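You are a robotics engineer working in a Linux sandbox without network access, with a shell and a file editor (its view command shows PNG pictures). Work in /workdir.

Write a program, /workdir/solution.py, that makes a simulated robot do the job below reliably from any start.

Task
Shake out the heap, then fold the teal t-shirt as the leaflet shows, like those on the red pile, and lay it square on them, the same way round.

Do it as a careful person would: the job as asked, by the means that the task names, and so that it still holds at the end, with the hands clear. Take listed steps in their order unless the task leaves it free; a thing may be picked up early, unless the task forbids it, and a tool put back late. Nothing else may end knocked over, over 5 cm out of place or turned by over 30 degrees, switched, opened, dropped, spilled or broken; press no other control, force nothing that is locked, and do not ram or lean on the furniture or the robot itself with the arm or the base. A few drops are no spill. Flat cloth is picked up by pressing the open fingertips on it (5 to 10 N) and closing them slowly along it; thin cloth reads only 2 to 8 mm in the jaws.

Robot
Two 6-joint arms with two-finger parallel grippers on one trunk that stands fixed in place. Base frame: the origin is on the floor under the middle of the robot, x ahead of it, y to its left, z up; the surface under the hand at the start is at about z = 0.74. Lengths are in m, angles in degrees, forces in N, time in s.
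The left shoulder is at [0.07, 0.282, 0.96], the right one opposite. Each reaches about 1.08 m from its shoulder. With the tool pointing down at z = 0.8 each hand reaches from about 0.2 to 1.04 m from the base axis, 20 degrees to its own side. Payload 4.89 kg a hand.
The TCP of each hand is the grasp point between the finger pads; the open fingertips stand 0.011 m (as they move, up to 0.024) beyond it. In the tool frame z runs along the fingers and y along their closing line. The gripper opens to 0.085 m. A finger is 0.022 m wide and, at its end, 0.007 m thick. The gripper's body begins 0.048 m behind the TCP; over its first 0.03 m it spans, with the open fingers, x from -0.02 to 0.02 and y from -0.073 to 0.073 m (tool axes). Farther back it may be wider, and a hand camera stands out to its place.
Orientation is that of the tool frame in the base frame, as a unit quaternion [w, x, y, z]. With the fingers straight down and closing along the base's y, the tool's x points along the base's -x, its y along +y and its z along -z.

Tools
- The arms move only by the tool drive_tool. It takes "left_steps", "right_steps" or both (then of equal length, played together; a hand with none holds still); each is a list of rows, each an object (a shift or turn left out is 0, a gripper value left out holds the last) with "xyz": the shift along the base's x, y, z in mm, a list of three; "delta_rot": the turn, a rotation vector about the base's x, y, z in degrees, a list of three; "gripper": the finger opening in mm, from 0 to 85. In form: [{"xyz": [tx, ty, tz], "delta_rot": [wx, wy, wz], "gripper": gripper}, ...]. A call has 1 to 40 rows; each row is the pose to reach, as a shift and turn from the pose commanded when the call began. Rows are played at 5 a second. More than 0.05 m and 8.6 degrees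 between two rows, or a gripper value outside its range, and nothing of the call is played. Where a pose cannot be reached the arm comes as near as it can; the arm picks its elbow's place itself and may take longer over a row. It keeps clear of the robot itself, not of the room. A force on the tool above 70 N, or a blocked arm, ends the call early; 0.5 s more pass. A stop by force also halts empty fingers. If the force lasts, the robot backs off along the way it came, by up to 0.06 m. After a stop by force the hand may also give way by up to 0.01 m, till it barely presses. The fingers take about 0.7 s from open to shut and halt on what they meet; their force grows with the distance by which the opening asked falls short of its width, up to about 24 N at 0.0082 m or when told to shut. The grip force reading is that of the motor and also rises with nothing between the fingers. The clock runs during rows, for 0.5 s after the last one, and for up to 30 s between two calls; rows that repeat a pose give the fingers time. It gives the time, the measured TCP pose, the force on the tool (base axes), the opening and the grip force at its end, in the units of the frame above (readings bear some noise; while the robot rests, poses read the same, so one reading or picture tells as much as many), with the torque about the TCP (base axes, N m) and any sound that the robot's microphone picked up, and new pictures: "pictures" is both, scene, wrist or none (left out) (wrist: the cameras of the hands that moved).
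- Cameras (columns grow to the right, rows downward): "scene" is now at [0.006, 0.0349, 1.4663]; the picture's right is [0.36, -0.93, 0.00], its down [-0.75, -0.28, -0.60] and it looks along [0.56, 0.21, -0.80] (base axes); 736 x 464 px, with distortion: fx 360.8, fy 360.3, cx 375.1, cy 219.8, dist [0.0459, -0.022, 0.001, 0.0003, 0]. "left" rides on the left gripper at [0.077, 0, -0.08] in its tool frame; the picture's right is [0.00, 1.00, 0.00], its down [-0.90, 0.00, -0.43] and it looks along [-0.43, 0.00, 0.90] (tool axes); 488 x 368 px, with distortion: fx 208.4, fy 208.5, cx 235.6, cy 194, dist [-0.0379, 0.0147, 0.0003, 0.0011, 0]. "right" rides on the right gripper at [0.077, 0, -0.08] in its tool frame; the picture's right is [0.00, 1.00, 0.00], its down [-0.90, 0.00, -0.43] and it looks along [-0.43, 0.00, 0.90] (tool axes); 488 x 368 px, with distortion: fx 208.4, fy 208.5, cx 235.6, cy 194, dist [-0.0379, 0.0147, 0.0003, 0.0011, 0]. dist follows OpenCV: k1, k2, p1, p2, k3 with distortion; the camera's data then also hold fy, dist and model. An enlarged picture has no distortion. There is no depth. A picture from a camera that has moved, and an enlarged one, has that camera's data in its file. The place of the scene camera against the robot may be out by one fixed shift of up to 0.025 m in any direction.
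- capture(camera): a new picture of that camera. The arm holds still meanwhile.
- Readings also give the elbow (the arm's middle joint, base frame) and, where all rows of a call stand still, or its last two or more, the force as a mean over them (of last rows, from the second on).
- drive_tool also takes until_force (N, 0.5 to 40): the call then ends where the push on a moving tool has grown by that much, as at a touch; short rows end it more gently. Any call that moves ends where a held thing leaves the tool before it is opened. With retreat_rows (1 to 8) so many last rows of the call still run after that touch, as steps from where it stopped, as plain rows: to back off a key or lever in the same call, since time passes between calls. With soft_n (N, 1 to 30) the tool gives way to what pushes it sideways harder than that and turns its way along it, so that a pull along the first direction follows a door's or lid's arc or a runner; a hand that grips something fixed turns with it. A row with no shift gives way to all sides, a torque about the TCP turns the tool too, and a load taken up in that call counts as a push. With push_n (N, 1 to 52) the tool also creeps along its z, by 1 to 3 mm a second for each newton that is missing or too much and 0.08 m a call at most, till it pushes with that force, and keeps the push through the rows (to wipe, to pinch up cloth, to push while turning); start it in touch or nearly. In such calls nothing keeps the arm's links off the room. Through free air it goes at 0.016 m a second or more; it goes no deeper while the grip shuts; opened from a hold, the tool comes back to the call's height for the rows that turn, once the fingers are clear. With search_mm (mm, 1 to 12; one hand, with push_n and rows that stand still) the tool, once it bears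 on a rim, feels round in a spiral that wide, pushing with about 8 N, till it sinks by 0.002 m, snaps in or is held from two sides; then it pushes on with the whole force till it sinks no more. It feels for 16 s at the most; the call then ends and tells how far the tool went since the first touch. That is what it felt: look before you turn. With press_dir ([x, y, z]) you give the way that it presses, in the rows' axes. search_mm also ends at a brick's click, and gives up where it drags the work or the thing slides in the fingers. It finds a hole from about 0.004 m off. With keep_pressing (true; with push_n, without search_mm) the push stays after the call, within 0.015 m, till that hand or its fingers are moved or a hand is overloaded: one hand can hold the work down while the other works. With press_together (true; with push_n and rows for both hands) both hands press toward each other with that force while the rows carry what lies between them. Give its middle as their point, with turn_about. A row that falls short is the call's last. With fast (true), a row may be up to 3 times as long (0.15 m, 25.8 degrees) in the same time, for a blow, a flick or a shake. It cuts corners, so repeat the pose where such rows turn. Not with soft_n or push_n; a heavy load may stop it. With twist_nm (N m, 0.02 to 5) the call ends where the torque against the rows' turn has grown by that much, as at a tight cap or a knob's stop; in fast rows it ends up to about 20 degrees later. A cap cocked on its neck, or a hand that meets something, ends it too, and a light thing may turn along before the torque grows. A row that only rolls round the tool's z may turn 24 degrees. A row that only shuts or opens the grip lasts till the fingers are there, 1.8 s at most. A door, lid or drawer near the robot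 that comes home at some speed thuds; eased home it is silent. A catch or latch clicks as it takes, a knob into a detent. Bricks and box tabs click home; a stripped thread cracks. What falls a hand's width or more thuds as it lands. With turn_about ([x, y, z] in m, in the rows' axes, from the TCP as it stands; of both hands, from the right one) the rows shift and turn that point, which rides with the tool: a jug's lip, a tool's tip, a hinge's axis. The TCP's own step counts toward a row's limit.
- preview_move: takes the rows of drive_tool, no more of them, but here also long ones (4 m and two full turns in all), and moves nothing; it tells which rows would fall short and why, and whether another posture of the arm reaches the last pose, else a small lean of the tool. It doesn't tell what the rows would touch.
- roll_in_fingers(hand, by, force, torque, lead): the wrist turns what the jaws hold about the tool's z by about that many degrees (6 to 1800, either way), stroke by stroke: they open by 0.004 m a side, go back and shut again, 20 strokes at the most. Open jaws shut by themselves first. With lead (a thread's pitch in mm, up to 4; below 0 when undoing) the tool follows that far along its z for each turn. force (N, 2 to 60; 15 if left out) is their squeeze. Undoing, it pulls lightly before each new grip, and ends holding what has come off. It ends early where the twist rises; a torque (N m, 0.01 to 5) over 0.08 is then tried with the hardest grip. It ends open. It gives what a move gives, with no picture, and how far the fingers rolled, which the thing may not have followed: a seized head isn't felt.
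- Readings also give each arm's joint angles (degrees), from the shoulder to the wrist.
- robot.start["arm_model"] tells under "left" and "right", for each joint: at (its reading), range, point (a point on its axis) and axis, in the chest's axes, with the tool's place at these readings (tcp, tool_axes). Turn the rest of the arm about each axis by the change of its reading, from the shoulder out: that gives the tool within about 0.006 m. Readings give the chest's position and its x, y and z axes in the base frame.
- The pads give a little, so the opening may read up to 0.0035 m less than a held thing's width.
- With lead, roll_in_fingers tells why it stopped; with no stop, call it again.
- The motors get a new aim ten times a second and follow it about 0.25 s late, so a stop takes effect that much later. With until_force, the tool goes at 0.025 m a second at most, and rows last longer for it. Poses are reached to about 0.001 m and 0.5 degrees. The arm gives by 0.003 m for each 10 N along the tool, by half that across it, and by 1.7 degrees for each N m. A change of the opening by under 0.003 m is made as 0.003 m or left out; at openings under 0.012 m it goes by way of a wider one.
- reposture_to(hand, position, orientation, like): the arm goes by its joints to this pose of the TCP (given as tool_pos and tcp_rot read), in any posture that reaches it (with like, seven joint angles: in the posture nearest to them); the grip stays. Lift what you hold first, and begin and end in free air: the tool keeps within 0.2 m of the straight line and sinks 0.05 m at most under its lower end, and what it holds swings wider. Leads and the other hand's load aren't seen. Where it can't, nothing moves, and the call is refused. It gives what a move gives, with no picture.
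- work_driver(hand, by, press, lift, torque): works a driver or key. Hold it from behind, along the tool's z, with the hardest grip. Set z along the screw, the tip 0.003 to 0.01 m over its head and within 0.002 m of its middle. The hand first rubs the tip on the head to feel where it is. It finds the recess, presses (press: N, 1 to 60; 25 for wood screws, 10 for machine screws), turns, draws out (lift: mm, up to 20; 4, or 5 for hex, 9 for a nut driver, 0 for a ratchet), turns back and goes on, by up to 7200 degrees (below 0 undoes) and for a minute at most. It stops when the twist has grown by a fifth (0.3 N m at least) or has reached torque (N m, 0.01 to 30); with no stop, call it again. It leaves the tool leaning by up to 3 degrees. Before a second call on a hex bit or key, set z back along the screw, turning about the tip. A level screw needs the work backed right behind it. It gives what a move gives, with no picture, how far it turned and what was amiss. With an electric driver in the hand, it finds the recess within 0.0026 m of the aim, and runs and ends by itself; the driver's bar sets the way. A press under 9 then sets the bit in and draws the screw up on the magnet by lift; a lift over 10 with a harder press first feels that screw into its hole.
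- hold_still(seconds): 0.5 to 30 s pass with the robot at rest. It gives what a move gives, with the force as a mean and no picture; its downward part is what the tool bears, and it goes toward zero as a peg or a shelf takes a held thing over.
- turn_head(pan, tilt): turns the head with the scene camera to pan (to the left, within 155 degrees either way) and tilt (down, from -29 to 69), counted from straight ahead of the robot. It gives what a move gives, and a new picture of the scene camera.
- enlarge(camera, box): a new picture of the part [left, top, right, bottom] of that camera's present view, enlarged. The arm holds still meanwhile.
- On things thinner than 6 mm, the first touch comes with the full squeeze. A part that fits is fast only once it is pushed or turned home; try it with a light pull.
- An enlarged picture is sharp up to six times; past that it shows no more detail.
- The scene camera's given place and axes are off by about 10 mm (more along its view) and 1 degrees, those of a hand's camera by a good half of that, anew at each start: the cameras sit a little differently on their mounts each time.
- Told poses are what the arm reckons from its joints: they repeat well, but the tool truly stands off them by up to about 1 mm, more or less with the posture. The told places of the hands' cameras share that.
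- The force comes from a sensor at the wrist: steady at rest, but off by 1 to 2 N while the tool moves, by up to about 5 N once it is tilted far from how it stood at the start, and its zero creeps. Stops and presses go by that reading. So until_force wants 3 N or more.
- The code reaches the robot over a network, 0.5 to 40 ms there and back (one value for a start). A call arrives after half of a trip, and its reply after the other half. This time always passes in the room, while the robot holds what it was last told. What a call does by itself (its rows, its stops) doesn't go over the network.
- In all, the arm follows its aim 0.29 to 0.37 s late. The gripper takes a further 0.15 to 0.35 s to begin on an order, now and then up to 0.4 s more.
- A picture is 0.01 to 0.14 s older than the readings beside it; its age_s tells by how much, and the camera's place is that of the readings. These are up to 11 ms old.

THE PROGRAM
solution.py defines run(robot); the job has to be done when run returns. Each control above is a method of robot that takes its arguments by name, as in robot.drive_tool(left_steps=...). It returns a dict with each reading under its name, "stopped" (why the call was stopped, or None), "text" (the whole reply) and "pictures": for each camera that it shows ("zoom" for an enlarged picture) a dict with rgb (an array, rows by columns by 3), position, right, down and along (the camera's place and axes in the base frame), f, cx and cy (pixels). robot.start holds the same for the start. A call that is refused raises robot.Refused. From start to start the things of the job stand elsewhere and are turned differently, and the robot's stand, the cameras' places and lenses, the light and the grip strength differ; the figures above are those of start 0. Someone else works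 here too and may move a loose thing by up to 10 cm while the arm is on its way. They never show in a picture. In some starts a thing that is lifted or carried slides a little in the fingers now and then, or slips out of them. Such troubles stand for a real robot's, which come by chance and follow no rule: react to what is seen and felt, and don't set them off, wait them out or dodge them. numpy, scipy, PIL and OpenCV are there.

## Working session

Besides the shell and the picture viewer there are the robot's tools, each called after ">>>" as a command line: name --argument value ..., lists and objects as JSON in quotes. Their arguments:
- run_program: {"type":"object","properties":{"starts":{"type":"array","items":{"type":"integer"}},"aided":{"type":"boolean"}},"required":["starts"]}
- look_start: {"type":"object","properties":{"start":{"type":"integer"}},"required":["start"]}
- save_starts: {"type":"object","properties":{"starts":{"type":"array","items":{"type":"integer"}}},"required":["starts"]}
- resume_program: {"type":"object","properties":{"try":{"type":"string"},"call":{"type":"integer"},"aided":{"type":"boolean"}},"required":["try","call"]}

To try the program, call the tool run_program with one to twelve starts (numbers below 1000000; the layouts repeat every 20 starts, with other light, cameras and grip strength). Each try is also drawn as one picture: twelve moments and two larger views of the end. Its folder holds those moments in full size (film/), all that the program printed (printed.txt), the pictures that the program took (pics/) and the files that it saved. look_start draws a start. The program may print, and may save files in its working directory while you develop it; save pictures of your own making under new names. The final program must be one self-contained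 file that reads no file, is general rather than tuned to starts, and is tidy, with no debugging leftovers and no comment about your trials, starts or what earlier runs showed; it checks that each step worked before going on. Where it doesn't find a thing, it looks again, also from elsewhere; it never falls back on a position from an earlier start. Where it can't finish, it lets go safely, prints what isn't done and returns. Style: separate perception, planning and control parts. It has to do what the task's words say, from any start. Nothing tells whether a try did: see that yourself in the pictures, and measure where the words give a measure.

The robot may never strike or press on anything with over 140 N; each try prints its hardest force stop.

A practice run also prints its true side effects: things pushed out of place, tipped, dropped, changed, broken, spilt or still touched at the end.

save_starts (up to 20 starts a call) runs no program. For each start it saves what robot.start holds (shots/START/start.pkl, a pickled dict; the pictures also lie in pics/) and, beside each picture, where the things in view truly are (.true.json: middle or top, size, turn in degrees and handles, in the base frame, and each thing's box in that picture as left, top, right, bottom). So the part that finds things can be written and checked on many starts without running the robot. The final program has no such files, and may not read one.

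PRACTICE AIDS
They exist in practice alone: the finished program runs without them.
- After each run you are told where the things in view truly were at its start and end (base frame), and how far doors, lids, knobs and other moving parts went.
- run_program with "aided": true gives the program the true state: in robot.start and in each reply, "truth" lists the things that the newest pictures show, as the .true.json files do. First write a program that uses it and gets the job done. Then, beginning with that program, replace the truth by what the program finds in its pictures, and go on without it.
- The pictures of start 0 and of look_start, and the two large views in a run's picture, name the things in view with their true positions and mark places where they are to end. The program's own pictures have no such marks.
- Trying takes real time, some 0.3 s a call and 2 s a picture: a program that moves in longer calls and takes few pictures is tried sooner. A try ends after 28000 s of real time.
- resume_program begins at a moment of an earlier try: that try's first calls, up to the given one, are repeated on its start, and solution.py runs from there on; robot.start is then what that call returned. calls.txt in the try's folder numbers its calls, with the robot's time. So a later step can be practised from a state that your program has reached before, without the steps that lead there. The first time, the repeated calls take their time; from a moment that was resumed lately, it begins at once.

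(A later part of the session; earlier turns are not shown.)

```bash
cd /workdir && ls && ls runs | tail -20 && wc -l src/*.py dev/*.py && cat src/a_head.py src/b_camera.py
```

```text
__pycache__
dev
pics
runs
shots
solution.py
src
start0
v
002_start3
003_start3
004_start0
004_start14
004_start3
004_start5
005_start1
005_start10
005_start12
005_start13
005_start14
005_start16
005_start17
005_start19
005_start3
005_start5
005_start6
005_start8
   84 src/a_head.py
   99 src/b_camera.py
  226 src/c_perceive.py
   66 src/d_plan.py
  118 src/e_control.py
   22 dev/c1.py
   17 dev/c2.py
   25 dev/e1.py
   66 dev/e2.py
   52 dev/e3.py
  130 dev/e4.py
   42 dev/hook.py
   85 dev/lib.py
   19 dev/montage.py
   11 dev/s3.py
   10 dev/t1.py
   15 dev/vis.py
 1087 total
"""Shake out a teal t-shirt, fold it as the leaflet shows and lay it on the red pile."""
import math
from dataclasses import dataclass, replace

import cv2
import numpy as np
from scipy import ndimage, optimize, spatial
from scipy.spatial.transform import Rotation

HANDS = ("left", "right")
TABLE_Z = 0.74
TIP = 0.024  # from the TCP to the ends of nearly shut fingers
UP = np.array([0.0, 0.0, 1.0])


class Trouble(Exception):
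    """A step cannot be finished; the text says what is not done."""


# ---------------------------------------------------------------- geometry

def unit(v):
    v = np.asarray(v, float)
    return v / np.linalg.norm(v)


def azimuth(v):
    return math.degrees(math.atan2(v[1], v[0]))


def heading(angle):
    return np.array([math.cos(math.radians(angle)), math.sin(math.radians(angle))])


def left_of(v):
    return np.array([-v[1], v[0]])


def wrap(angle, centre=0.0, period=360.0):
    return (angle - centre + period / 2) % period - period / 2 + centre


def at_height(xy, z):
    return np.array([xy[0], xy[1], z], float)


def attitude(yaw=0.0, lean=0.0, toward=0.0):
    """Fingers down, turned by yaw, then the wrist leant by `lean` toward an azimuth."""
    tilt = Rotation.from_rotvec(math.radians(lean) * at_height(left_of(heading(toward)), 0))
    return tilt * Rotation.from_euler("z", yaw, degrees=True) * Rotation.from_quat([0, 1, 0, 0])


@dataclass(frozen=True)
class Frame:
    """A place and a heading on the table; u runs along the heading and v to its left."""
    origin: np.ndarray
    angle: float

    def turn(self, uv):
        u = heading(self.angle)
        return np.asarray(uv, float) @ np.array([u, left_of(u)])

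    def world(self, uv):
        return self.origin + self.turn(uv)

    def local(self, xy):
        u = heading(self.angle)
        return (np.asarray(xy, float)[..., :2] - self.origin) @ np.array([u, left_of(u)]).T


@dataclass(frozen=True)
class Pose:
    """Where the fingertips are and how the tool stands; `grip` is an opening in mm or None."""
    tip: np.ndarray
    rot: Rotation
    grip: float = None

    @property
    def tcp(self):
        return self.tip - self.rot.apply([0, 0, TIP])

    def moved(self, shift, grip=None):
        return Pose(self.tip + np.asarray(shift, float), self.rot, grip)


# ---------------------------------------------------------------- perception: cameras

class View:
    """One picture with its camera, set right by a mount error (shift and rotation vector)."""

    def __init__(self, picture, error=np.zeros(6)):
        self.picture = picture
        self.rgb = picture["rgb"]
        self.position = np.asarray(picture["position"], float) + error[:3]
        axes = np.array([picture[key] for key in ("right", "down", "along")], float)
        self.axes = Rotation.from_rotvec(error[3:]).apply(axes)
        self.focal = np.array([picture["f"], picture.get("fy", picture["f"])], float)
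        self.centre = np.array([picture["cx"], picture["cy"]], float)
        self.dist = np.asarray(picture.get("dist", np.zeros(5)), float)

    def project(self, points):
        d = (np.asarray(points, float) - self.position) @ self.axes.T
        depth = np.maximum(d[..., 2], 1e-3)
        x, y = np.clip(d[..., 0] / depth, -1.6, 1.6), np.clip(d[..., 1] / depth, -1.6, 1.6)
        k1, k2, p1, p2, k3 = self.dist
        r2 = x * x + y * y
        gain = 1 + r2 * (k1 + r2 * (k2 + r2 * k3))
        bent = np.stack([x * gain + 2 * p1 * x * y + p2 * (r2 + 2 * x * x),
                         y * gain + p1 * (r2 + 2 * y * y) + 2 * p2 * x * y], -1)
        return self.centre + self.focal * bent

    def rays(self, pixels):
        flat = ((np.asarray(pixels, float) - self.centre) / self.focal).reshape(-1, 1, 2)
        flat = cv2.undistortPoints(flat, np.eye(3), self.dist)[:, 0]
        return np.c_[flat, np.ones(len(flat))] @ self.axes

    def on_plane(self, pixels, z):
        rays = self.rays(pixels)
        return (self.position + rays * ((z - self.position[2]) / rays[:, 2:]))[:, :2]

    def box_around(self, points):
        pixels = self.project(points)
        size = np.array(self.rgb.shape[1::-1]) - 1
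        low = np.clip(pixels.min(0), 0, size - 24)
        high = np.clip(pixels.max(0), low + 24, size)
        return [int(v) for v in (*low, *high)]


def fingertip_corners(pose):
    """The corners of the end of two shut fingers."""
    return pose.tip + pose.rot.apply([[x, y, z] for x in (-0.011, 0.011)
                                      for y in (-0.0065, 0.0065) for z in (-0.008, 0)])


def tip_marks(pixels, along):
    """How far an outline reaches along a direction, and its middle across it."""
    across = pixels @ left_of(along)
    return np.array([(pixels @ along).max(), (across.min() + across.max()) / 2])


def find_fingertip(view, pose):
    """The direction of the shut black fingers in a picture and their tip's marks, or None."""
    tip, back = view.project([pose.tip, pose.tip - pose.rot.apply([0, 0, 0.01])])
    along, per_cm = unit(tip - back), np.linalg.norm(tip - back)
    rgb = cv2.GaussianBlur(view.rgb, (0, 0), 1.0).astype(float)
    bright, chroma = rgb.max(2), np.ptp(rgb, axis=2)
    dark = (bright < 0.58 * np.percentile(bright, 70)) & (chroma < 0.32 * bright + 6)
    dark = ndimage.binary_opening(ndimage.binary_closing(dark, iterations=2), iterations=2)
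    labels, count = ndimage.label(dark)
    if not count:
        return None
    pixels = np.argwhere(labels == 1 + np.argmax(np.bincount(labels.ravel())[1:]))[:, ::-1].astype(float)
    pixels = pixels[np.linalg.norm(pixels - tip, axis=1) < 7 * per_cm]
    if len(pixels) < per_cm ** 2:
        return None
    depth = (pixels @ along).max() - pixels @ along
    end = pixels[depth < np.ptp(view.project(fingertip_corners(pose)) @ along)]
    width = np.ptp(end @ left_of(along))
    expected = np.ptp(view.project(fingertip_corners(pose)) @ left_of(along))
    return (along, tip_marks(end, along)) if 0.7 < width / expected < 1.35 else None


def fit_mount_error(sightings):
    """The camera error that explains (picture, pose, direction, marks) of fingertips."""
    def misses(error, chosen):
        out = []
        for picture, pose, along, marks in chosen:
            view = View(picture, error)
            per_mm = view.focal[0] * 0.001 / np.linalg.norm(pose.tip - view.position)
            out.append((tip_marks(view.project(fingertip_corners(pose)), along) - marks) / per_mm)
        return np.ravel(out)

    def solve(chosen):
        return optimize.least_squares(
            lambda error: np.r_[error[:3] / 0.02, error[3:] / math.radians(1.0), misses(error, chosen)],
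            np.zeros(6), x_scale=0.01)

    best = solve(sightings)
    while len(sightings) > 3 and np.abs(misses(best.x, sightings)).max() > 1.5:
        subsets = [sightings[:k] + sightings[k + 1:] for k in range(len(sightings))]
        best, sightings = min(((solve(subset), subset) for subset in subsets), key=lambda found: found[0].cost)
    return best.x
```

```bash
cd /workdir && cat src/c_perceive.py
```

```text
# ---------------------------------------------------------------- perception: things on the table

# The t-shirt's pattern: u from the hem to the collar, v to the left.
HALF_PATTERN = {"hem": (0.0, 0.166), "armpit": (0.259, 0.166), "cuff": (0.247, 0.207),
                "tip": (0.335, 0.26), "shoulder": (0.41, 0.135), "neck": (0.448, 0.055),
                "nape": (0.433, 0.025)}
FOLD_V = 0.09  # half the width of the folded shirt


def pattern(folded=()):
    """The outline's corners by (name, side), with the sides in `folded` (+1 left, -1 right) turned in."""
    def half(side):
        points = dict(HALF_PATTERN)
        if side in folded:
            points = {"hem": (0.0, FOLD_V), "armpit": (0.259, FOLD_V), "shoulder": (0.43, FOLD_V),
                      "neck": points["neck"], "nape": points["nape"]}
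        return [((name, side), np.array([u, side * v])) for name, (u, v) in points.items()]

    return dict(half(-1) + half(1)[::-1])


def resample(polygon, step=0.003):
    ring = np.vstack([polygon, polygon[:1]])
    run = np.r_[0, np.cumsum(np.linalg.norm(np.diff(ring, axis=0), axis=1))]
    at = np.arange(0, run[-1], step)
    return np.c_[np.interp(at, run, ring[:, 0]), np.interp(at, run, ring[:, 1])]


def area_of(polygon):
    return cv2.contourArea(np.asarray(polygon, np.float32))


def smooth_rgb(view):
    return [channel.astype(float) for channel in cv2.split(cv2.GaussianBlur(view.rgb, (0, 0), 0.8))]


def teal_mask(view):
    r, g, b = smooth_rgb(view)
    return (g > 1.12 * r + 3) & (b > 0.95 * r) & (b < 1.25 * g)


def red_mask(view):
    r, g, b = smooth_rgb(view)
    return (r > 1.6 * g + 4) & (b > 0.62 * g) & (r > 1.5 * b)


def blobs(view, mask, z, least_area):
    """The outlines of a mask's patches on the level plane z, largest first."""
    mask = ndimage.binary_opening(mask, iterations=1)
    contours = cv2.findContours(mask.astype(np.uint8), cv2.RETR_EXTERNAL, cv2.CHAIN_APPROX_NONE)[0]
    outlines = [view.on_plane(c[:, 0], z) for c in contours
                if len(c) > 20 and (view.rays(c[:, 0])[:, 2] < -0.15).all()]
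    outlines = sorted((o for o in outlines if area_of(o) > least_area), key=area_of, reverse=True)
    return [resample(o) for o in outlines]


def print_area(view, outline, z):
    """How much white print shows inside an outline, in square metres."""
    inside = np.zeros(view.rgb.shape[:2], np.uint8)
    cv2.fillPoly(inside, [view.project(np.c_[outline, np.full(len(outline), z)]).astype(np.int32)], 1)
    inside = ndimage.binary_erosion(inside, iterations=3)
    if not inside.any():
        return 0.0
    r, g, b = smooth_rgb(view)
    dimmest = np.minimum(np.minimum(r, g), b)
    white = inside & (dimmest > 1.8 * np.median(dimmest[inside]) + 15) & (dimmest > 0.72 * np.maximum(r, g))
    return area_of(outline) * white.sum() / inside.sum()


@dataclass
class Table:
    near: float
    far: float
    left: float
    leaflet: np.ndarray  # outline of what the leaflet covers or hides

    def margin(self, xy):
        """How far points lie inside the table's edges."""
        x, y = np.asarray(xy, float)[..., 0], np.asarray(xy, float)[..., 1]
        return np.min([x - self.near, self.far - x, self.left - y], axis=0)


def find_table(view):
    """The table's near, far and left edges are the first long straight steps in colour."""
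    step = 0.004
    xs, ys = np.arange(0.08, 1.2, step), np.arange(-1.0, 0.9, step)
    grid = np.stack([*np.meshgrid(xs, ys, indexing="ij"), np.full((len(xs), len(ys)), TABLE_Z)], -1)
    pixels = view.project(grid).astype(np.float32)
    top = cv2.remap(cv2.GaussianBlur(view.rgb, (0, 0), 0.7), pixels[..., 0], pixels[..., 1],
                    cv2.INTER_LINEAR, borderMode=cv2.BORDER_REPLICATE).astype(float) + 4
    tint = np.log(top[..., 0] / top[..., 2])
    colour = np.dstack([np.log(top.mean(2)), 3 * tint, 5 * np.log(top[..., 0] / top[..., 1])])
    cloth = (top[..., 1] > 1.05 * top[..., 0]) & (top[..., 1] > 0.9 * top[..., 2]) | (top[..., 0] > 1.6 * top[..., 1])
    cloth = ndimage.binary_dilation(cloth, iterations=5)

    def span(values, low, high):
        return slice(*np.searchsorted(values, [low, high]))

    def edge(axis, along, search):
        change = np.linalg.norm(np.roll(colour, 2, axis) - np.roll(colour, -2, axis), axis=2)
        change = np.ma.masked_array(change, cloth)
        change = change[:, along] if axis == 0 else change[along].T
        profile = np.ma.median(change, axis=1).filled(0)
        values = xs if axis == 0 else ys
        order = np.arange(len(values))[span(values, *sorted(search))][::1 if search[0] < search[1] else -1]
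        first = np.argmax(profile[order] > 0.5 * min(profile[order].max(), 0.7))
        return values[order[first + np.argmax(profile[order[first:first + 3]])]]

    near = edge(0, span(ys, -0.3, 0.3), (0.5, 0.1))
    far = edge(0, span(ys, 0.0, 0.35), (near + 0.45, 1.18))
    left = edge(1, span(xs, near + 0.1, far - 0.05), (0.3, 0.88))
    on_table = np.zeros(tint.shape, bool)
    on_table[span(xs, near + 0.2, far - 0.02), span(ys, -0.6, left - 0.02)] = True
    wood = np.median(tint[on_table & ~cloth])
    pale = on_table & (tint < wood - 0.17) & (top[..., 0] > 0.92 * top[..., 1])
    labels, count = ndimage.label(ndimage.binary_opening(pale, iterations=2))
    sizes = np.bincount(labels[xs > near + 0.45].ravel(), minlength=count + 1)[1:]
    leaflet = np.zeros((0, 2))
    if count and sizes.max() * step ** 2 > 0.01:
        points = grid[labels == 1 + np.argmax(sizes)][:, :2]
        leaflet = resample(points[spatial.ConvexHull(points).vertices], 0.01)
    return Table(near, far, left, leaflet)


@dataclass
class Fit:
    """The pattern laid over an outline: as a whole (frame) and corner by corner."""
    frame: Frame
    corners: dict
    misfit: float  # the gap between outline and rigid pattern that 97 % of both stay under
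    cover: float   # the outline's area over the pattern's


def rigid_fit(source, target):
    a, b = source - source.mean(0), target - target.mean(0)
    angle = math.degrees(math.atan2((a[:, 0] * b[:, 1] - a[:, 1] * b[:, 0]).sum(), (a * b).sum()))
    return Frame(target.mean(0) - Frame(np.zeros(2), angle).world(source.mean(0)), angle)


def fit_pattern(outline, shape, angles):
    """Fits a pattern to an outline, trying each of the given headings."""
    corners = np.array(list(shape.values()))
    model = resample(corners)
    model_tree, outline_tree = spatial.cKDTree(model), spatial.cKDTree(outline)
    best = None
    for angle in angles:
        frame = Frame(outline.mean(0) - Frame(np.zeros(2), angle).world(model.mean(0)), angle)
        for _ in range(25):
            gap_out, to_model = model_tree.query(frame.local(outline))
            gap_in, to_outline = outline_tree.query(frame.world(model))
            gaps = np.r_[gap_out, gap_in]
            close = gaps < max(0.004, 3 * np.median(gaps))
            frame = rigid_fit(np.vstack([model[to_model], model])[close],
                              np.vstack([outline, outline[to_outline]])[close])
        score = np.minimum(gaps, 0.03).mean()
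        if best is None or score < best[0]:
            best = (score, frame, np.percentile(gaps, 97))
    _, frame, misfit = best
    bent = bend_to_outline(frame.world(corners), outline)
    return Fit(frame, dict(zip(shape, bent)), misfit, area_of(outline) / area_of(corners))


def bend_to_outline(rigid, outline):
    """Lets a polygon's corners give way until its sides lie on the outline."""
    count = len(rigid)
    following = (np.arange(count) + 1) % count
    sides = np.kron(np.eye(count)[following] - np.eye(count), np.eye(2))
    corners, rows = rigid, np.arange(len(outline))
    for reach in (0.03, 0.02, 0.012, 0.008, 0.008):
        edges = corners[following] - corners
        share = np.clip(((outline[:, None] - corners) * edges).sum(2) / (edges ** 2).sum(1), 0, 1)
        gaps = np.linalg.norm(corners + share[..., None] * edges - outline[:, None], axis=2)
        k = gaps.argmin(1)
        normals = edges[k][:, ::-1] * [1, -1] / np.linalg.norm(edges[k], axis=1)[:, None]
        weight = (gaps[rows, k] < reach)[:, None]
        data = np.zeros((len(outline), count, 2))
        data[rows, k] = normals * (1 - share[rows, k])[:, None]
        data[rows, following[k]] = normals * share[rows, k][:, None]
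        matrix = np.vstack([data.reshape(len(outline), -1) * weight, 0.3 * sides, 0.02 * np.eye(2 * count)])
        wanted = np.r_[(normals * outline * weight).sum(1), 0.3 * sides @ rigid.ravel(), 0.02 * rigid.ravel()]
        corners = np.linalg.lstsq(matrix, wanted, rcond=None)[0].reshape(-1, 2)
    return corners


@dataclass
class Box:
    """A folded shirt's rectangle; its frame lies in the middle and heads for the collar."""
    frame: Frame
    length: float
    width: float


def fit_box(outline, angle):
    """The rectangle whose sides lie on an outline's, with a heading near the given one."""
    def sides_at(trial):
        frame = Frame(outline.mean(0), trial)
        uv = frame.local(outline)
        uv_mid = (uv.min(0) + uv.max(0)) / 2
        off, half = uv - uv_mid, np.ptp(uv, axis=0) / 2
        middle = np.abs(off) < 0.7 * half
        groups = [uv[middle[:, 1] & (off[:, 0] < 0), 0], uv[middle[:, 0] & (off[:, 1] < 0), 1],
                  uv[middle[:, 0] & (off[:, 1] > 0), 1]]
        if min(len(g) for g in groups) < 3:
            return math.inf, frame, (*uv.min(0), *uv.max(0)[::-1])
        rough = sum(np.abs(g - np.median(g)).sum() for g in groups) / sum(len(g) for g in groups)
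        return rough, frame, (*(np.median(g) for g in groups), np.percentile(uv[:, 0], 98))

    _, frame, (back, right, left, front) = min((sides_at(angle + d) for d in np.arange(-25, 25.1, 0.5)),
                                               key=lambda found: found[0])
    middle = frame.world([(back + front) / 2, (right + left) / 2])
    return Box(Frame(middle, frame.angle), front - back, left - right)


def collar_heading(outline):
    """Of a folded shirt's four sides, the collar's is the one that is scalloped."""
    angle = cv2.minAreaRect(outline.astype(np.float32))[2]

    def scallop(trial):
        uv = Frame(outline.mean(0), trial).local(outline)
        uv = uv - (uv.min(0) + uv.max(0)) / 2
        front = uv[uv[:, 0] > 0]
        return front[:, 0].max() - np.median(front[np.abs(front[:, 1]) < 0.025, 0]) + 0.2 * np.ptp(uv[:, 0])

    return wrap(max((angle + 90 * k for k in range(4)), key=scallop))
```

```bash
cd /workdir && cat src/d_plan.py src/e_control.py
```

```text
# ---------------------------------------------------------------- planning

SIDE = {"left": 1, "right": -1}
ARM_BASE = {hand: np.array([0.06, 0.42 * side]) for hand, side in SIDE.items()}
REST = {"left": Pose(np.array([0.42, 0.56, 1.08]), attitude()),
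        "right": Pose(np.array([0.40, -0.52, 1.08]), attitude())}
SHOW_FINGERS = [((0.62, 0.36, 0.91), (0.38, -0.30, 0.91)), ((0.38, 0.34, 0.91), (0.36, -0.08, 0.91)),
                ((0.56, 0.34, 1.12), (0.64, 0.02, 0.91))]


def other(hand):
    return HANDS[1 - HANDS.index(hand)]


def showing_pose(hand, spot, eye):
    """Shut fingers at a spot, turned so that the head camera sees their tips from the side."""
    ray = spot - eye
    steep = math.degrees(math.atan2(np.hypot(*ray[:2]), -ray[2]))
    return Pose(spot, attitude(azimuth(ray) - 90 * SIDE[hand], max(0.0, 60 - steep), azimuth(ray)), 0)


def jaw_yaw(hand, spot, closing, prefer=None):
    """The yaw that shuts the jaws along `closing`, with the hand camera toward the arm's base."""
    return wrap(azimuth(closing) - 90, azimuth(spot[:2] - ARM_BASE[hand]) if prefer is None else prefer, 180)


@dataclass
class Grasp:
    """A pinch at the cloth's edge: a point of the edge, the way out of the cloth, and the jaws."""
    edge: np.ndarray
    outward: np.ndarray
    width: float = 0.030
    rim: float = 0.006  # cloth left under the outer fingertip
    yaw: float = 0.0

    @property
    def spot(self):
        return self.edge - self.outward * (self.rim + self.width / 2)

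    @property
    def held(self):
        """The point of the cloth that comes under the inner fingertip."""
        return self.edge - self.outward * (self.rim + self.width)

    def pose(self, z):
        return Pose(at_height(self.spot, z), attitude(self.yaw), self.width * 1000)


FOLD_ARC = [(0.15, 0.30, 0.0), (0.35, 0.62, 0.2), (0.5, 0.75, 0.45), (0.7, 0.60, 0.7), (0.88, 0.30, 0.9), (1.0, 0.0, 1.0)]


def fold_way(grasp, across, flap, travel, lean, height):
    """Carries a pinched flap over its fold line; the jaws turn to the mirror image of their line."""
    mirrored = grasp.outward - 2 * (grasp.outward @ across) * across
    turn = wrap(azimuth(mirrored) - azimuth(grasp.outward), 0, 180)
    return [Pose(at_height(grasp.spot + across * travel * share, TABLE_Z + rise * flap + height * share),
                 attitude(grasp.yaw + turn * share, lean * tilt, azimuth(mirrored)), 0)
            for share, rise, tilt in FOLD_ARC]


def release_way(pose, onward, opening):
    """Opens a little and strokes on over the tab that was held, so that it falls flat."""
    return [pose.moved([0, 0, 0], opening), pose.moved(at_height(0.02 * onward, 0.006), opening),
            pose.moved(at_height(0.045 * onward, 0.016), opening), pose.moved(at_height(0.045 * onward, 0.07), opening)]


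# ---------------------------------------------------------------- control

class Arms:
    """Moves the two hands through poses given in the base frame."""

    def __init__(self, robot):
        self.robot = robot
        self.reading = robot.start

    def pose(self, hand):
        w, x, y, z = self.reading[hand + "_tcp_rot"]
        rot = Rotation.from_quat([x, y, z, w])
        return Pose(np.array(self.reading[hand + "_tool_pos"]) + rot.apply([0, 0, TIP]), rot)

    def opening(self, hand):
        return self.reading[hand + "_opening"] * 1000

    def holds(self, hand):
        return 0.6 < self.opening(hand) < 30

    def _steps(self, tracks):
        steps = {}
        for hand, track in tracks.items():
            now, rows = self.pose(hand), []
            for pose in track:
                rows.append({"xyz": ((pose.tcp - now.tcp) * 1000).tolist(),
                             "delta_rot": (pose.rot * now.rot.inv()).as_rotvec(degrees=True).tolist()})
                if pose.grip is not None:
                    rows[-1]["gripper"] = float(pose.grip)
            steps[hand + "_steps"] = rows
        return steps

    def play(self, tracks, **options):
        """Plays one pose a row; False if the robot stopped early."""
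        for first in range(0, len(next(iter(tracks.values()))), 40):
            part = {hand: track[first:first + 40] for hand, track in tracks.items()}
            self.reading = self.robot.drive_tool(**self._steps(part), **options)
            if self.reading["stopped"]:
                return False
        return True

    def tracks(self, ways, stride, twist):
        """Rows that lead the hands together through their waypoints in even steps."""
        now = {hand: self.pose(hand) for hand in ways}
        tracks = {hand: [] for hand in ways}
        for goals in zip(*ways.values()):
            goals = dict(zip(ways, goals))
            turns = {hand: (goals[hand].rot * now[hand].rot.inv()).as_rotvec() for hand in ways}
            count = max(1, *(math.ceil(max(np.linalg.norm(goals[hand].tcp - now[hand].tcp) / stride,
                                           math.degrees(np.linalg.norm(turns[hand])) / twist) - 1e-6)
                             for hand in ways))
            for hand, goal in goals.items():
                for share in np.arange(1, count + 1) / count:
                    tracks[hand].append(Pose(now[hand].tip + share * (goal.tip - now[hand].tip),
                                             Rotation.from_rotvec(share * turns[hand]) * now[hand].rot, goal.grip))
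            now = goals
        return tracks

    def move(self, ways, speed=0.2):
        """Goes through waypoints at about `speed` m/s; True if the last ones were reached."""
        ways = {hand: way if isinstance(way, list) else [way] for hand, way in ways.items()}
        fast = speed > 0.225
        tracks = self.tracks(ways, speed / 5, 20.0 if fast else 8.0)
        return self.play(tracks, fast=fast) and all(self.is_at(hand, way[-1]) for hand, way in ways.items())

    def is_at(self, hand, goal):
        now = self.pose(hand)
        return np.linalg.norm(now.tip - goal.tip) < 0.012 and (now.rot * goal.rot.inv()).magnitude() < 0.1

    def pinch(self, widths, force):
        """Presses the open fingertips on the cloth and shuts them along it."""
        tracks = {hand: [replace(self.pose(hand), grip=grip) for grip in (width, width, 0)]
                  for hand, width in widths.items()}
        self.play(tracks, push_n=force, press_dir=[0, 0, -1])
        return all(self.holds(hand) for hand in widths)

    def set_grip(self, hands, opening):
        self.play({hand: [replace(self.pose(hand), grip=opening)] for hand in hands})


class Eyes:
    """The head camera, calibrated on the robot's own fingertips."""

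    def __init__(self, robot):
        self.robot = robot
        self.error = np.zeros(6)
        self.wide = None

    def aim(self, pan, tilt):
        self.wide = self.robot.turn_head(pan=pan, tilt=tilt)["pictures"]["scene"]

    def whole(self):
        return View(self.robot.capture(camera="scene")["pictures"]["scene"], self.error)

    def around(self, points):
        box = View(self.wide, self.error).box_around(points)
        return View(self.robot.enlarge(camera="scene", box=box)["pictures"]["zoom"], self.error)

    def near(self, centre, radius, z=TABLE_Z):
        return self.around([at_height(np.asarray(centre)[:2] + radius * heading(a), z) for a in range(0, 360, 45)])

    def calibrate(self, arms):
        sightings = []
        for spots in SHOW_FINGERS:
            poses = {hand: showing_pose(hand, np.array(spot), self.wide["position"]) for hand, spot in zip(HANDS, spots)}
            arms.move(poses, speed=0.6)
            arms.set_grip(HANDS, 0)
            for hand in HANDS:
                pose = arms.pose(hand)
                view = self.around(pose.tip + 0.07 * np.vstack([np.eye(3), -np.eye(3)]))
                found = find_fingertip(view, pose)
                if found:
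                    sightings.append((view.picture, pose, *found))
        if len(sightings) < 3:
            raise Trouble("the head camera does not see the fingertips")
        self.error = fit_mount_error(sightings)
```

```bash
cd /workdir && cat dev/hook.py dev/e4.py; cat dev/montage.py
```

```text
# ---- development only: logging
import time as _time, builtins as _b
_LOG=open('log.txt','w'); _T0=_time.time()
def log(*a):
    np.set_printoptions(precision=3,suppress=True,linewidth=200)
    _b.print(*a,file=_LOG,flush=True)
class Spy:
    def __init__(s,r): s._r=r; s.start=r.start; s.Refused=r.Refused; s.truth=r.start.get('truth'); s.n=0
    def __getattr__(s,name):
        f=getattr(s._r,name)
        def call(**kw):
            r=f(**kw); s.n+=1
            if r.get('truth'): s.truth=r['truth']
            if 'left_tool_pos' in r:
                extra=[x[:230] for x in r['text'].split('\n') if not x.startswith(('left_','right_','chest','head','time_s','left joints','right joints'))]
                log(f"  #{s.n} {name[:5]} t={r['time_s']} r={_time.time()-_T0:.0f}",*[f"{h[0]}{np.round(r[h+'_tool_pos'],3).tolist()} F{r[h+'_ft_force']} o{r[h+'_opening']*1000:.1f} g{r[h+'_grip_force']}" for h in HANDS if h+'_steps' in kw],*(['>>']+extra if extra else []))
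            elif name=='preview_move': log(f'  #{s.n} preview',r['text'][:400].replace('\n',' | '))
            else:
                t=s.teal() if r.get('truth') else None
                log(f'  #{s.n} {name}',*([ 'TRUE',t['own_corners'],t['neck'],'top',t['top_z'],'open',t['lies_open'],'box',t['corners']] if t else []))
            return r
        return call
    def teal(s):
        for t in s.truth or []:
            if t['name'].startswith('teal'): return t
def layout(robot):
    L={(598,325):0,(552,99):1,(652,221):2,(608,203):3,(617,401):4,(693,371):5,(608,176):6,(550,109):7,(667,254):8,(650,169):9,(560,287):10,(610,412):11,(647,336):12,(642,334):13,(590,388):14,(520,313):15,(541,282):16,(655,368):17,(517,215):18,(592,251):19}
    p=np.array(robot.start['left_tool_pos'][:2])*1000
    return L[min(L,key=lambda k:np.linalg.norm(p-k))]
_NS=[0]
def snap(tag,view,centre=None,half=0.3,z=0.745,marks=(),lines=()):
    _NS[0]+=1
    if centre is None: im=view.rgb[...,::-1].copy()
    else:
        res=2*half/480; X,Y=np.meshgrid(centre[0]+half-np.arange(480)*res,centre[1]+half-np.arange(480)*res,indexing='ij')
        uv=view.project(np.stack([X,Y,np.full_like(X,z)],-1)).astype(np.float32)
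        im=cv2.remap(view.rgb,uv[...,0],uv[...,1],cv2.INTER_CUBIC)[...,::-1].copy()
        px=lambda p:np.round((np.array(centre[:2])+half-np.asarray(p)[...,:2])[...,::-1]/res).astype(np.int32)
        for m in marks: cv2.circle(im,tuple(int(v) for v in px(m)),3,(0,0,255),1)
        for l in lines: cv2.polylines(im,[px(l)],True,(255,0,255),1)
    cv2.imwrite(f's{_NS[0]:02d}_{tag}.jpg',im,[cv2.IMWRITE_JPEG_QUALITY,93])
import pickle
class X:
    def __init__(s,robot):
        s.r=robot; s.arms=Arms(robot); s.eyes=Eyes(robot)
        s.eyes.aim(3,50); s.eyes.calibrate(s.arms); log('cal',s.eyes.error*1000); s.rest()
        v=s.eyes.whole(); s.table=find_table(v); s.c=s.teal(v).mean(0)
        s.pile0=blobs(v,red_mask(v),0.77,0.005)[0]
    def rest(s,hands=HANDS): s.arms.move({h:REST[h] for h in hands},speed=0.65)
    def teal(s,v,z=0.743): return [b for b in blobs(v,teal_mask(v),z,0.003) if s.table.margin(b.mean(0))>0.0 and (not len(s.table.leaflet) or cv2.pointPolygonTest(s.table.leaflet.astype(np.float32),tuple(b.mean(0)),False)<0)][0]
    def look(s,tag,rad=0.3,z=0.743):
        s.v=s.eyes.near(s.c,rad); o=s.teal(s.v,z); s.c=(o.min(0)+o.max(0))/2; snap(tag,s.v,s.c,rad,z); return o
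    def grab(s,G,force=7,h0=0.005,hover=0.07):
        s.arms.move({h:g.pose(TABLE_Z+hover) for h,g in G.items()},speed=0.5)
        s.arms.move({h:g.pose(TABLE_Z+h0) for h,g in G.items()},speed=0.15)
        ok=s.arms.pinch({h:g.width*1000 for h,g in G.items()},force); log('pinch',ok,[s.arms.opening(h) for h in G]); return ok
    def side(s,fit,side,V):
        F=fit.frame; C=fit.corners; across=F.turn([0,-side])
        cuff=C['tip',side]-C['cuff',side]; n=unit(left_of(cuff))*side
        gs=Grasp(C['cuff',side]+0.62*cuff,n); e=unit(C['armpit',side]-C['hem',side]); gh=Grasp(C['hem',side]+0.016*e,left_of(e)*side)
        far,near=('left','right') if side>0 else ('right','left')
        G={far:gs,near:gh}
        for h,g in G.items(): g.yaw=jaw_yaw(h,g.spot,g.outward,0)
        s.grab(G); W={}
        for h,g in G.items():
            flap=abs(F.local(g.held)[1])-FOLD_V
            W[h]=fold_way(g,across,flap,2*flap-(0.014 if h==far else 0.006),30 if h==far else 15,0.02)
        s.arms.move(W,speed=0.16)
        s.arms.move({h:release_way(s.arms.pose(h),across,22) for h in G},speed=0.15); s.rest()
    def hem(s,fit,V):
        F=fit.frame; C=fit.corners; u=F.turn([1,0]); G={}
        e=C['hem',1]-C['hem',-1]; mid=(C['hem',1]+C['hem',-1])/2
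        for h in HANDS: G[h]=Grasp(mid+unit(e)*SIDE[h]*V['hv'],-u,V['hw'],V['hrim'],F.angle-90*SIDE[h])
        s.grab(G,force=V['hF'],h0=0.007); W={}
        for h,g in G.items():
            flap=0.215-F.local(g.held)[0]; W[h]=fold_way(g,u,flap,2*flap-0.004,V['hlean'],0.03)
        s.arms.move(W,speed=0.18)
        s.arms.move({h:release_way(s.arms.pose(h),u,26) for h in G},speed=0.15); s.rest()
    def pile(s):
        c=s.pile0.mean(0); out=[]
        for yaw in(-80,100):
            R=attitude(yaw,14,yaw); cam=at_height(c,1.13); tip=cam-R.apply([0.077,0,-0.08-TIP])
            s.arms.move({'right':[Pose(tip,attitude(10),85),Pose(tip,R,85)] if yaw>0 else Pose(tip,R,85)},speed=0.6)
            v=View(s.r.capture(camera='right')['pictures']['right']); o=blobs(v,red_mask(v),0.772,0.01)[0]; b=fit_box(o,collar_heading(o)); out.append(b); snap('pile',v,c,0.2,0.772); log('pile',b)
        s.arms.move({'right':Pose(tip,attitude(10))},speed=0.6)
        return Box(Frame((out[0].frame.origin+out[1].frame.origin)/2,(out[0].frame.angle+out[1].frame.angle)/2),0.229,0.189)
    def flip(s,B,P,V):
        F=B.frame; A=s.arms; w=V['fw']; Z=0.782
        if V['flip']=='side':
            out=F.turn([0,-1]); edge=F.world([V['fu'],-B.width/2]); span=B.width; yaw=F.angle; yaw1=P.frame.angle; go=P.frame.turn([0,1]); end=P.frame.world([V['fu'],span/2])
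        else:
            out=F.turn([-1,0]); edge=F.world([-B.length/2,0]); span=B.length; yaw=F.angle+90; yaw1=P.frame.angle-90; go=P.frame.turn([-1,0]); end=P.frame.world([-span/2,0])
        g=Grasp(edge,out,w,V['frim'],yaw)
        if V.get('scoop'):
            ln=V['scoop']; R=attitude(yaw,ln,azimuth(out)); up=at_height(-out*math.cos(math.radians(ln)),math.sin(math.radians(ln)))
            low=lambda d,o,z=0.007*math.sin(math.radians(ln)):Pose(at_height(edge-out*d,TABLE_Z+z)+up*o/2000,R,o)
            A.move({'right':low(-0.012,60,0.07)},speed=0.5); A.move({'right':low(-0.012,60,0.014)},speed=0.15)
            A.play({'right':[low(-0.012,60,-0.004)]},until_force=3)
            z0=A.pose('right').tip[2]-up[2]*0.03-TABLE_Z+0.0005; log('z0',z0)
            A.play({'right':[low(d,60,z0) for d in np.linspace(0,0.03,4)]}); snap('scoop',View(s.r.capture(camera='right')['pictures']['right']))
            A.play({'right':[Pose(low(0.03,o0,z0).tip,R,o) for o0,o in((60,40),(40,40),(40,20),(20,20),(20,0),(10,0))]}); tab=0.015
        else:
            s.grab({'right':g},force=V['fF'],h0=0.012,hover=0.09); tab=w*0.75+g.rim
        snap('held',View(s.r.capture(camera='right')['pictures']['right']))
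        p=A.pose('right').tip[:2]; L=span-tab
        A.move({'right':[Pose(at_height(p-out*L*f,TABLE_Z+L*z),attitude(yaw),0) for f,z in((0.1,0.35),(0.35,0.7),(0.7,1.0),(0.8,1.45))]},speed=0.2)
        snap('hang',s.eyes.near(A.pose('right').tip,0.2,0.87))
        stop=end-go*tab; top=stop-go*(L+0.01)
        mid=(A.pose('right').tip[:2]+top)/2
        A.move({'right':[Pose(at_height(mid,Z+L+0.05),attitude((yaw+yaw1)/2)),Pose(at_height(top,Z+L+0.04),attitude(yaw1))]},speed=0.22)
        snap('hang',s.eyes.near(top,0.2,0.87))
        way=[Pose(at_height(top+go*(L+0.01)*f,Z+0.022*f+L*z),attitude(yaw1,V['flean']*t,azimuth(go))) for f,z,t in((0,1.02,0),(0.15,0.92,0.2),(0.45,0.72,0.5),(0.75,0.42,0.8),(1,0,1))]
        A.move({'right':way},speed=0.14)
        A.move({'right':release_way(A.pose('right'),go,40)},speed=0.12)
        c=P.frame.origin; R=attitude(0,14,0); A.move({'right':[A.pose('right').moved([0,0,0.1]),Pose(at_height(c,1.13)-R.apply([0.077,0,-0.08-TIP]),R,85)]},speed=0.5)
        v=View(s.r.capture(camera='right')['pictures']['right']); snap('end',v,c,0.18,0.79); s.rest(); snap('end',s.eyes.near(c,0.2))
    def twist(s,B):
        A=s.arms; c=B.frame.origin
        A.move({'right':[Pose(at_height(c,0.83),attitude(-45),85)]},speed=0.5); A.move({'right':Pose(at_height(c,0.742),attitude(-45),85)},speed=0.15)
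        p=A.pose('right'); A.play({'right':[Pose(p.tip,attitude(-45+a),85) for a in np.arange(0,181,8)]},push_n=4)
        A.move({'right':[A.pose('right').moved([0,0,0.1]),Pose(at_height(c,0.95),attitude(45))]},speed=0.4); s.rest(); s.look('twist',0.2,0.75)
    def flat(s,V):
        P=s.pile(); s.rest()
        fit=fit_pattern(s.look('flat'),pattern(),[0])
        for side,done in((1,(1,)),(-1,(1,-1))):
            s.side(fit,side,V); fit=fit_pattern(s.look('side'),pattern(done),[fit.frame.angle])
            log('fit',fit.frame,fit.misfit,{k:fit.frame.local(p) for k,p in fit.corners.items() if k[0] in('hem','armpit','shoulder','neck')})
        s.hem(fit,V); B=fit_box(s.look('hem',0.3,0.75),fit.frame.angle); B=fit_box(s.look('packet',0.18,0.75),fit.frame.angle); log('box',B)
        if V['flip']=='twist': s.twist(B)
        else: s.flip(B,P,V)
    # ---- heap
    def far_end(s,o,p,hand):
        tip=o[np.argmax(np.linalg.norm(o-p,axis=1))]; ring=o[np.linalg.norm(o-tip,axis=1)<0.04]
        out=unit(tip-ring.mean(0)); g=Grasp(tip,out,0.036,0.008); g.yaw=jaw_yaw(hand,g.spot,out); log('far',tip,np.linalg.norm(tip-p)); return g
    def drag(s,hand,length,first=False):
        A=s.arms; T=s.table; x=T.near+0.25; yr=s.pile0[:,1].max()+0.08; yl=T.left-0.07
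        a,b=(yr,yl) if hand=='left' else (yl,yr); d=np.sign(b-a); p=A.pose(hand); R=attitude(0)
        top=Pose(np.array([x,a+d*0.06,TABLE_Z+length+0.06]),R,0)
        A.move({hand:[Pose(at_height(0.5*(p.tip[:2]+top.tip[:2]),TABLE_Z+0.6*length),R,0),top]},speed=0.35)
        A.play({hand:[top.moved([0,0,z]) for z in(0.06,-0.02,0.06,-0.02,0.06,0,0)]},fast=True)
        snap('hang',s.eyes.around([top.tip+[0,.2,0.05],top.tip-[0,.2,length+.05]]))
        A.move({hand:[Pose(np.array([x,a+d*0.08,TABLE_Z+length*0.9]),R),Pose(np.array([x,a+(b-a)*0.55,TABLE_Z+length*0.4]),R),Pose(np.array([x,b,TABLE_Z+0.03]),R)]},speed=0.3)
        s.c=np.array([x,(a+b)/2])
    def heap(s,V):
        A=s.arms; o=s.look('heap',0.2,0.76); c=o.mean(0)
        if V['first']=='top':
            A.move({'left':Pose(at_height(c,0.88),attitude(0),50)},speed=0.5); A.move({'left':Pose(at_height(c,0.785),attitude(0),50)},speed=0.2); A.set_grip(['left'],0); L=0.36
        else:
            o=s.look('heap',0.2,0.745); s.grab({'left':s.far_end(o,c,'left')},hover=0.13); L=0.52
        hand='left'
        for k in range(2):
            s.drag(hand,L); o=s.look('laid',0.42); h2=other(hand); L=0.56
            s.grab({h2:s.far_end(o,A.pose(hand).tip[:2],h2)},hover=0.1)
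            if k==0:
                A.set_grip([hand],50); A.move({hand:[A.pose(hand).moved([0,0,0.15]),REST[hand]]},speed=0.5); hand=h2
        T=s.table; yc=(A.pose('left').tip[1]+A.pose('right').tip[1])/2
        two=lambda x,z,w:{h:Pose(np.array([x,yc+SIDE[h]*w/2,z]),attitude(0),0) for h in HANDS}
        A.move(two(T.near+0.33,1.13,0.40),speed=0.3)
        for w in(0.44,0.47,0.5,0.52):
            A.move(two(T.near+0.33,1.13,w),speed=0.1); r=s.r.hold_still(seconds=0.5); log('span',w,r['left_ft_force'],r['right_ft_force'])
            if r['right_ft_force'][1]-r['left_ft_force'][1]>4: break
        snap('diag',s.eyes.around([[T.near+0.33,yc+.33,1.16],[T.near+0.33,yc-.33,.74]]))
        W=[two(T.near+0.42,1.13,w),two(T.near+0.40,1.02,w),two(T.near+0.2,0.86,w),two(T.near+0.06,0.77,w)]
        A.move({h:[k[h] for k in W] for h in HANDS},speed=0.3)
        A.set_grip(HANDS,40); A.move({h:[A.pose(h).moved([0,0,0.12]),REST[h]] for h in HANDS},speed=0.5); s.c=np.array([T.near+0.25,yc]); s.look('diaglaid',0.38)
BASE=dict(hv=0.058,hw=0.036,hrim=0.006,hF=8,hlean=25,flip='side',fw=0.055,frim=0.008,fF=10,fu=0.0,flean=35,first='top')
VAR={3:{},5:dict(flip='end',hw=0.044),10:dict(fw=0.04,hw=0.03),12:dict(scoop=45,hv=0.068),13:dict(flip='twist',hlean=10),16:dict(fw=0.07,frim=0.0,fu=0.02,hw=0.044),17:dict(flip='end',fw=0.045),19:dict(scoop=30,hw=0.04,hrim=0.0),
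     0:{},2:{},7:dict(first='edge'),11:dict(first='edge')}
def run(robot):
    robot=Spy(robot); k=layout(robot); V=dict(BASE,**VAR[k]); log(k,VAR[k]); x=X(robot)
    x.heap(V) if k in(0,2,4,7,9,11,15,18) else x.flat(V)
import cv2, numpy as np
def montage(ims, cols, w=None, labels=None):
    out=[]
    w=w or ims[0].shape[1]
    h=max(int(round(i.shape[0]*w/i.shape[1])) for i in ims)
    for k,i in enumerate(ims):
        if i.ndim==2: i=cv2.cvtColor(i.astype(np.uint8),cv2.COLOR_GRAY2BGR)
        hh=int(round(i.shape[0]*w/i.shape[1]))
        t=np.zeros((h,w,3),np.uint8); t[:hh]=cv2.resize(i,(w,hh),interpolation=cv2.INTER_AREA if w<i.shape[1] else cv2.INTER_CUBIC)
        if labels: 
            cv2.putText(t,str(labels[k]),(3,14),0,0.5,(0,0,0),3);cv2.putText(t,str(labels[k]),(3,14),0,0.5,(0,255,255),1)
        out.append(t)
    while len(out)%cols: out.append(np.zeros_like(out[0]))
    return np.vstack([np.hstack(out[r:r+cols]) for r in range(0,len(out),cols)])
if __name__=='__main__':
    import sys,os
    o,cols,w=sys.argv[1],int(sys.argv[2]),int(sys.argv[3])
    fs=sys.argv[4:]
    cv2.imwrite(o,montage([cv2.imread(f) for f in fs],cols,w,[os.path.basename(f)[:-4] for f in fs]))
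```

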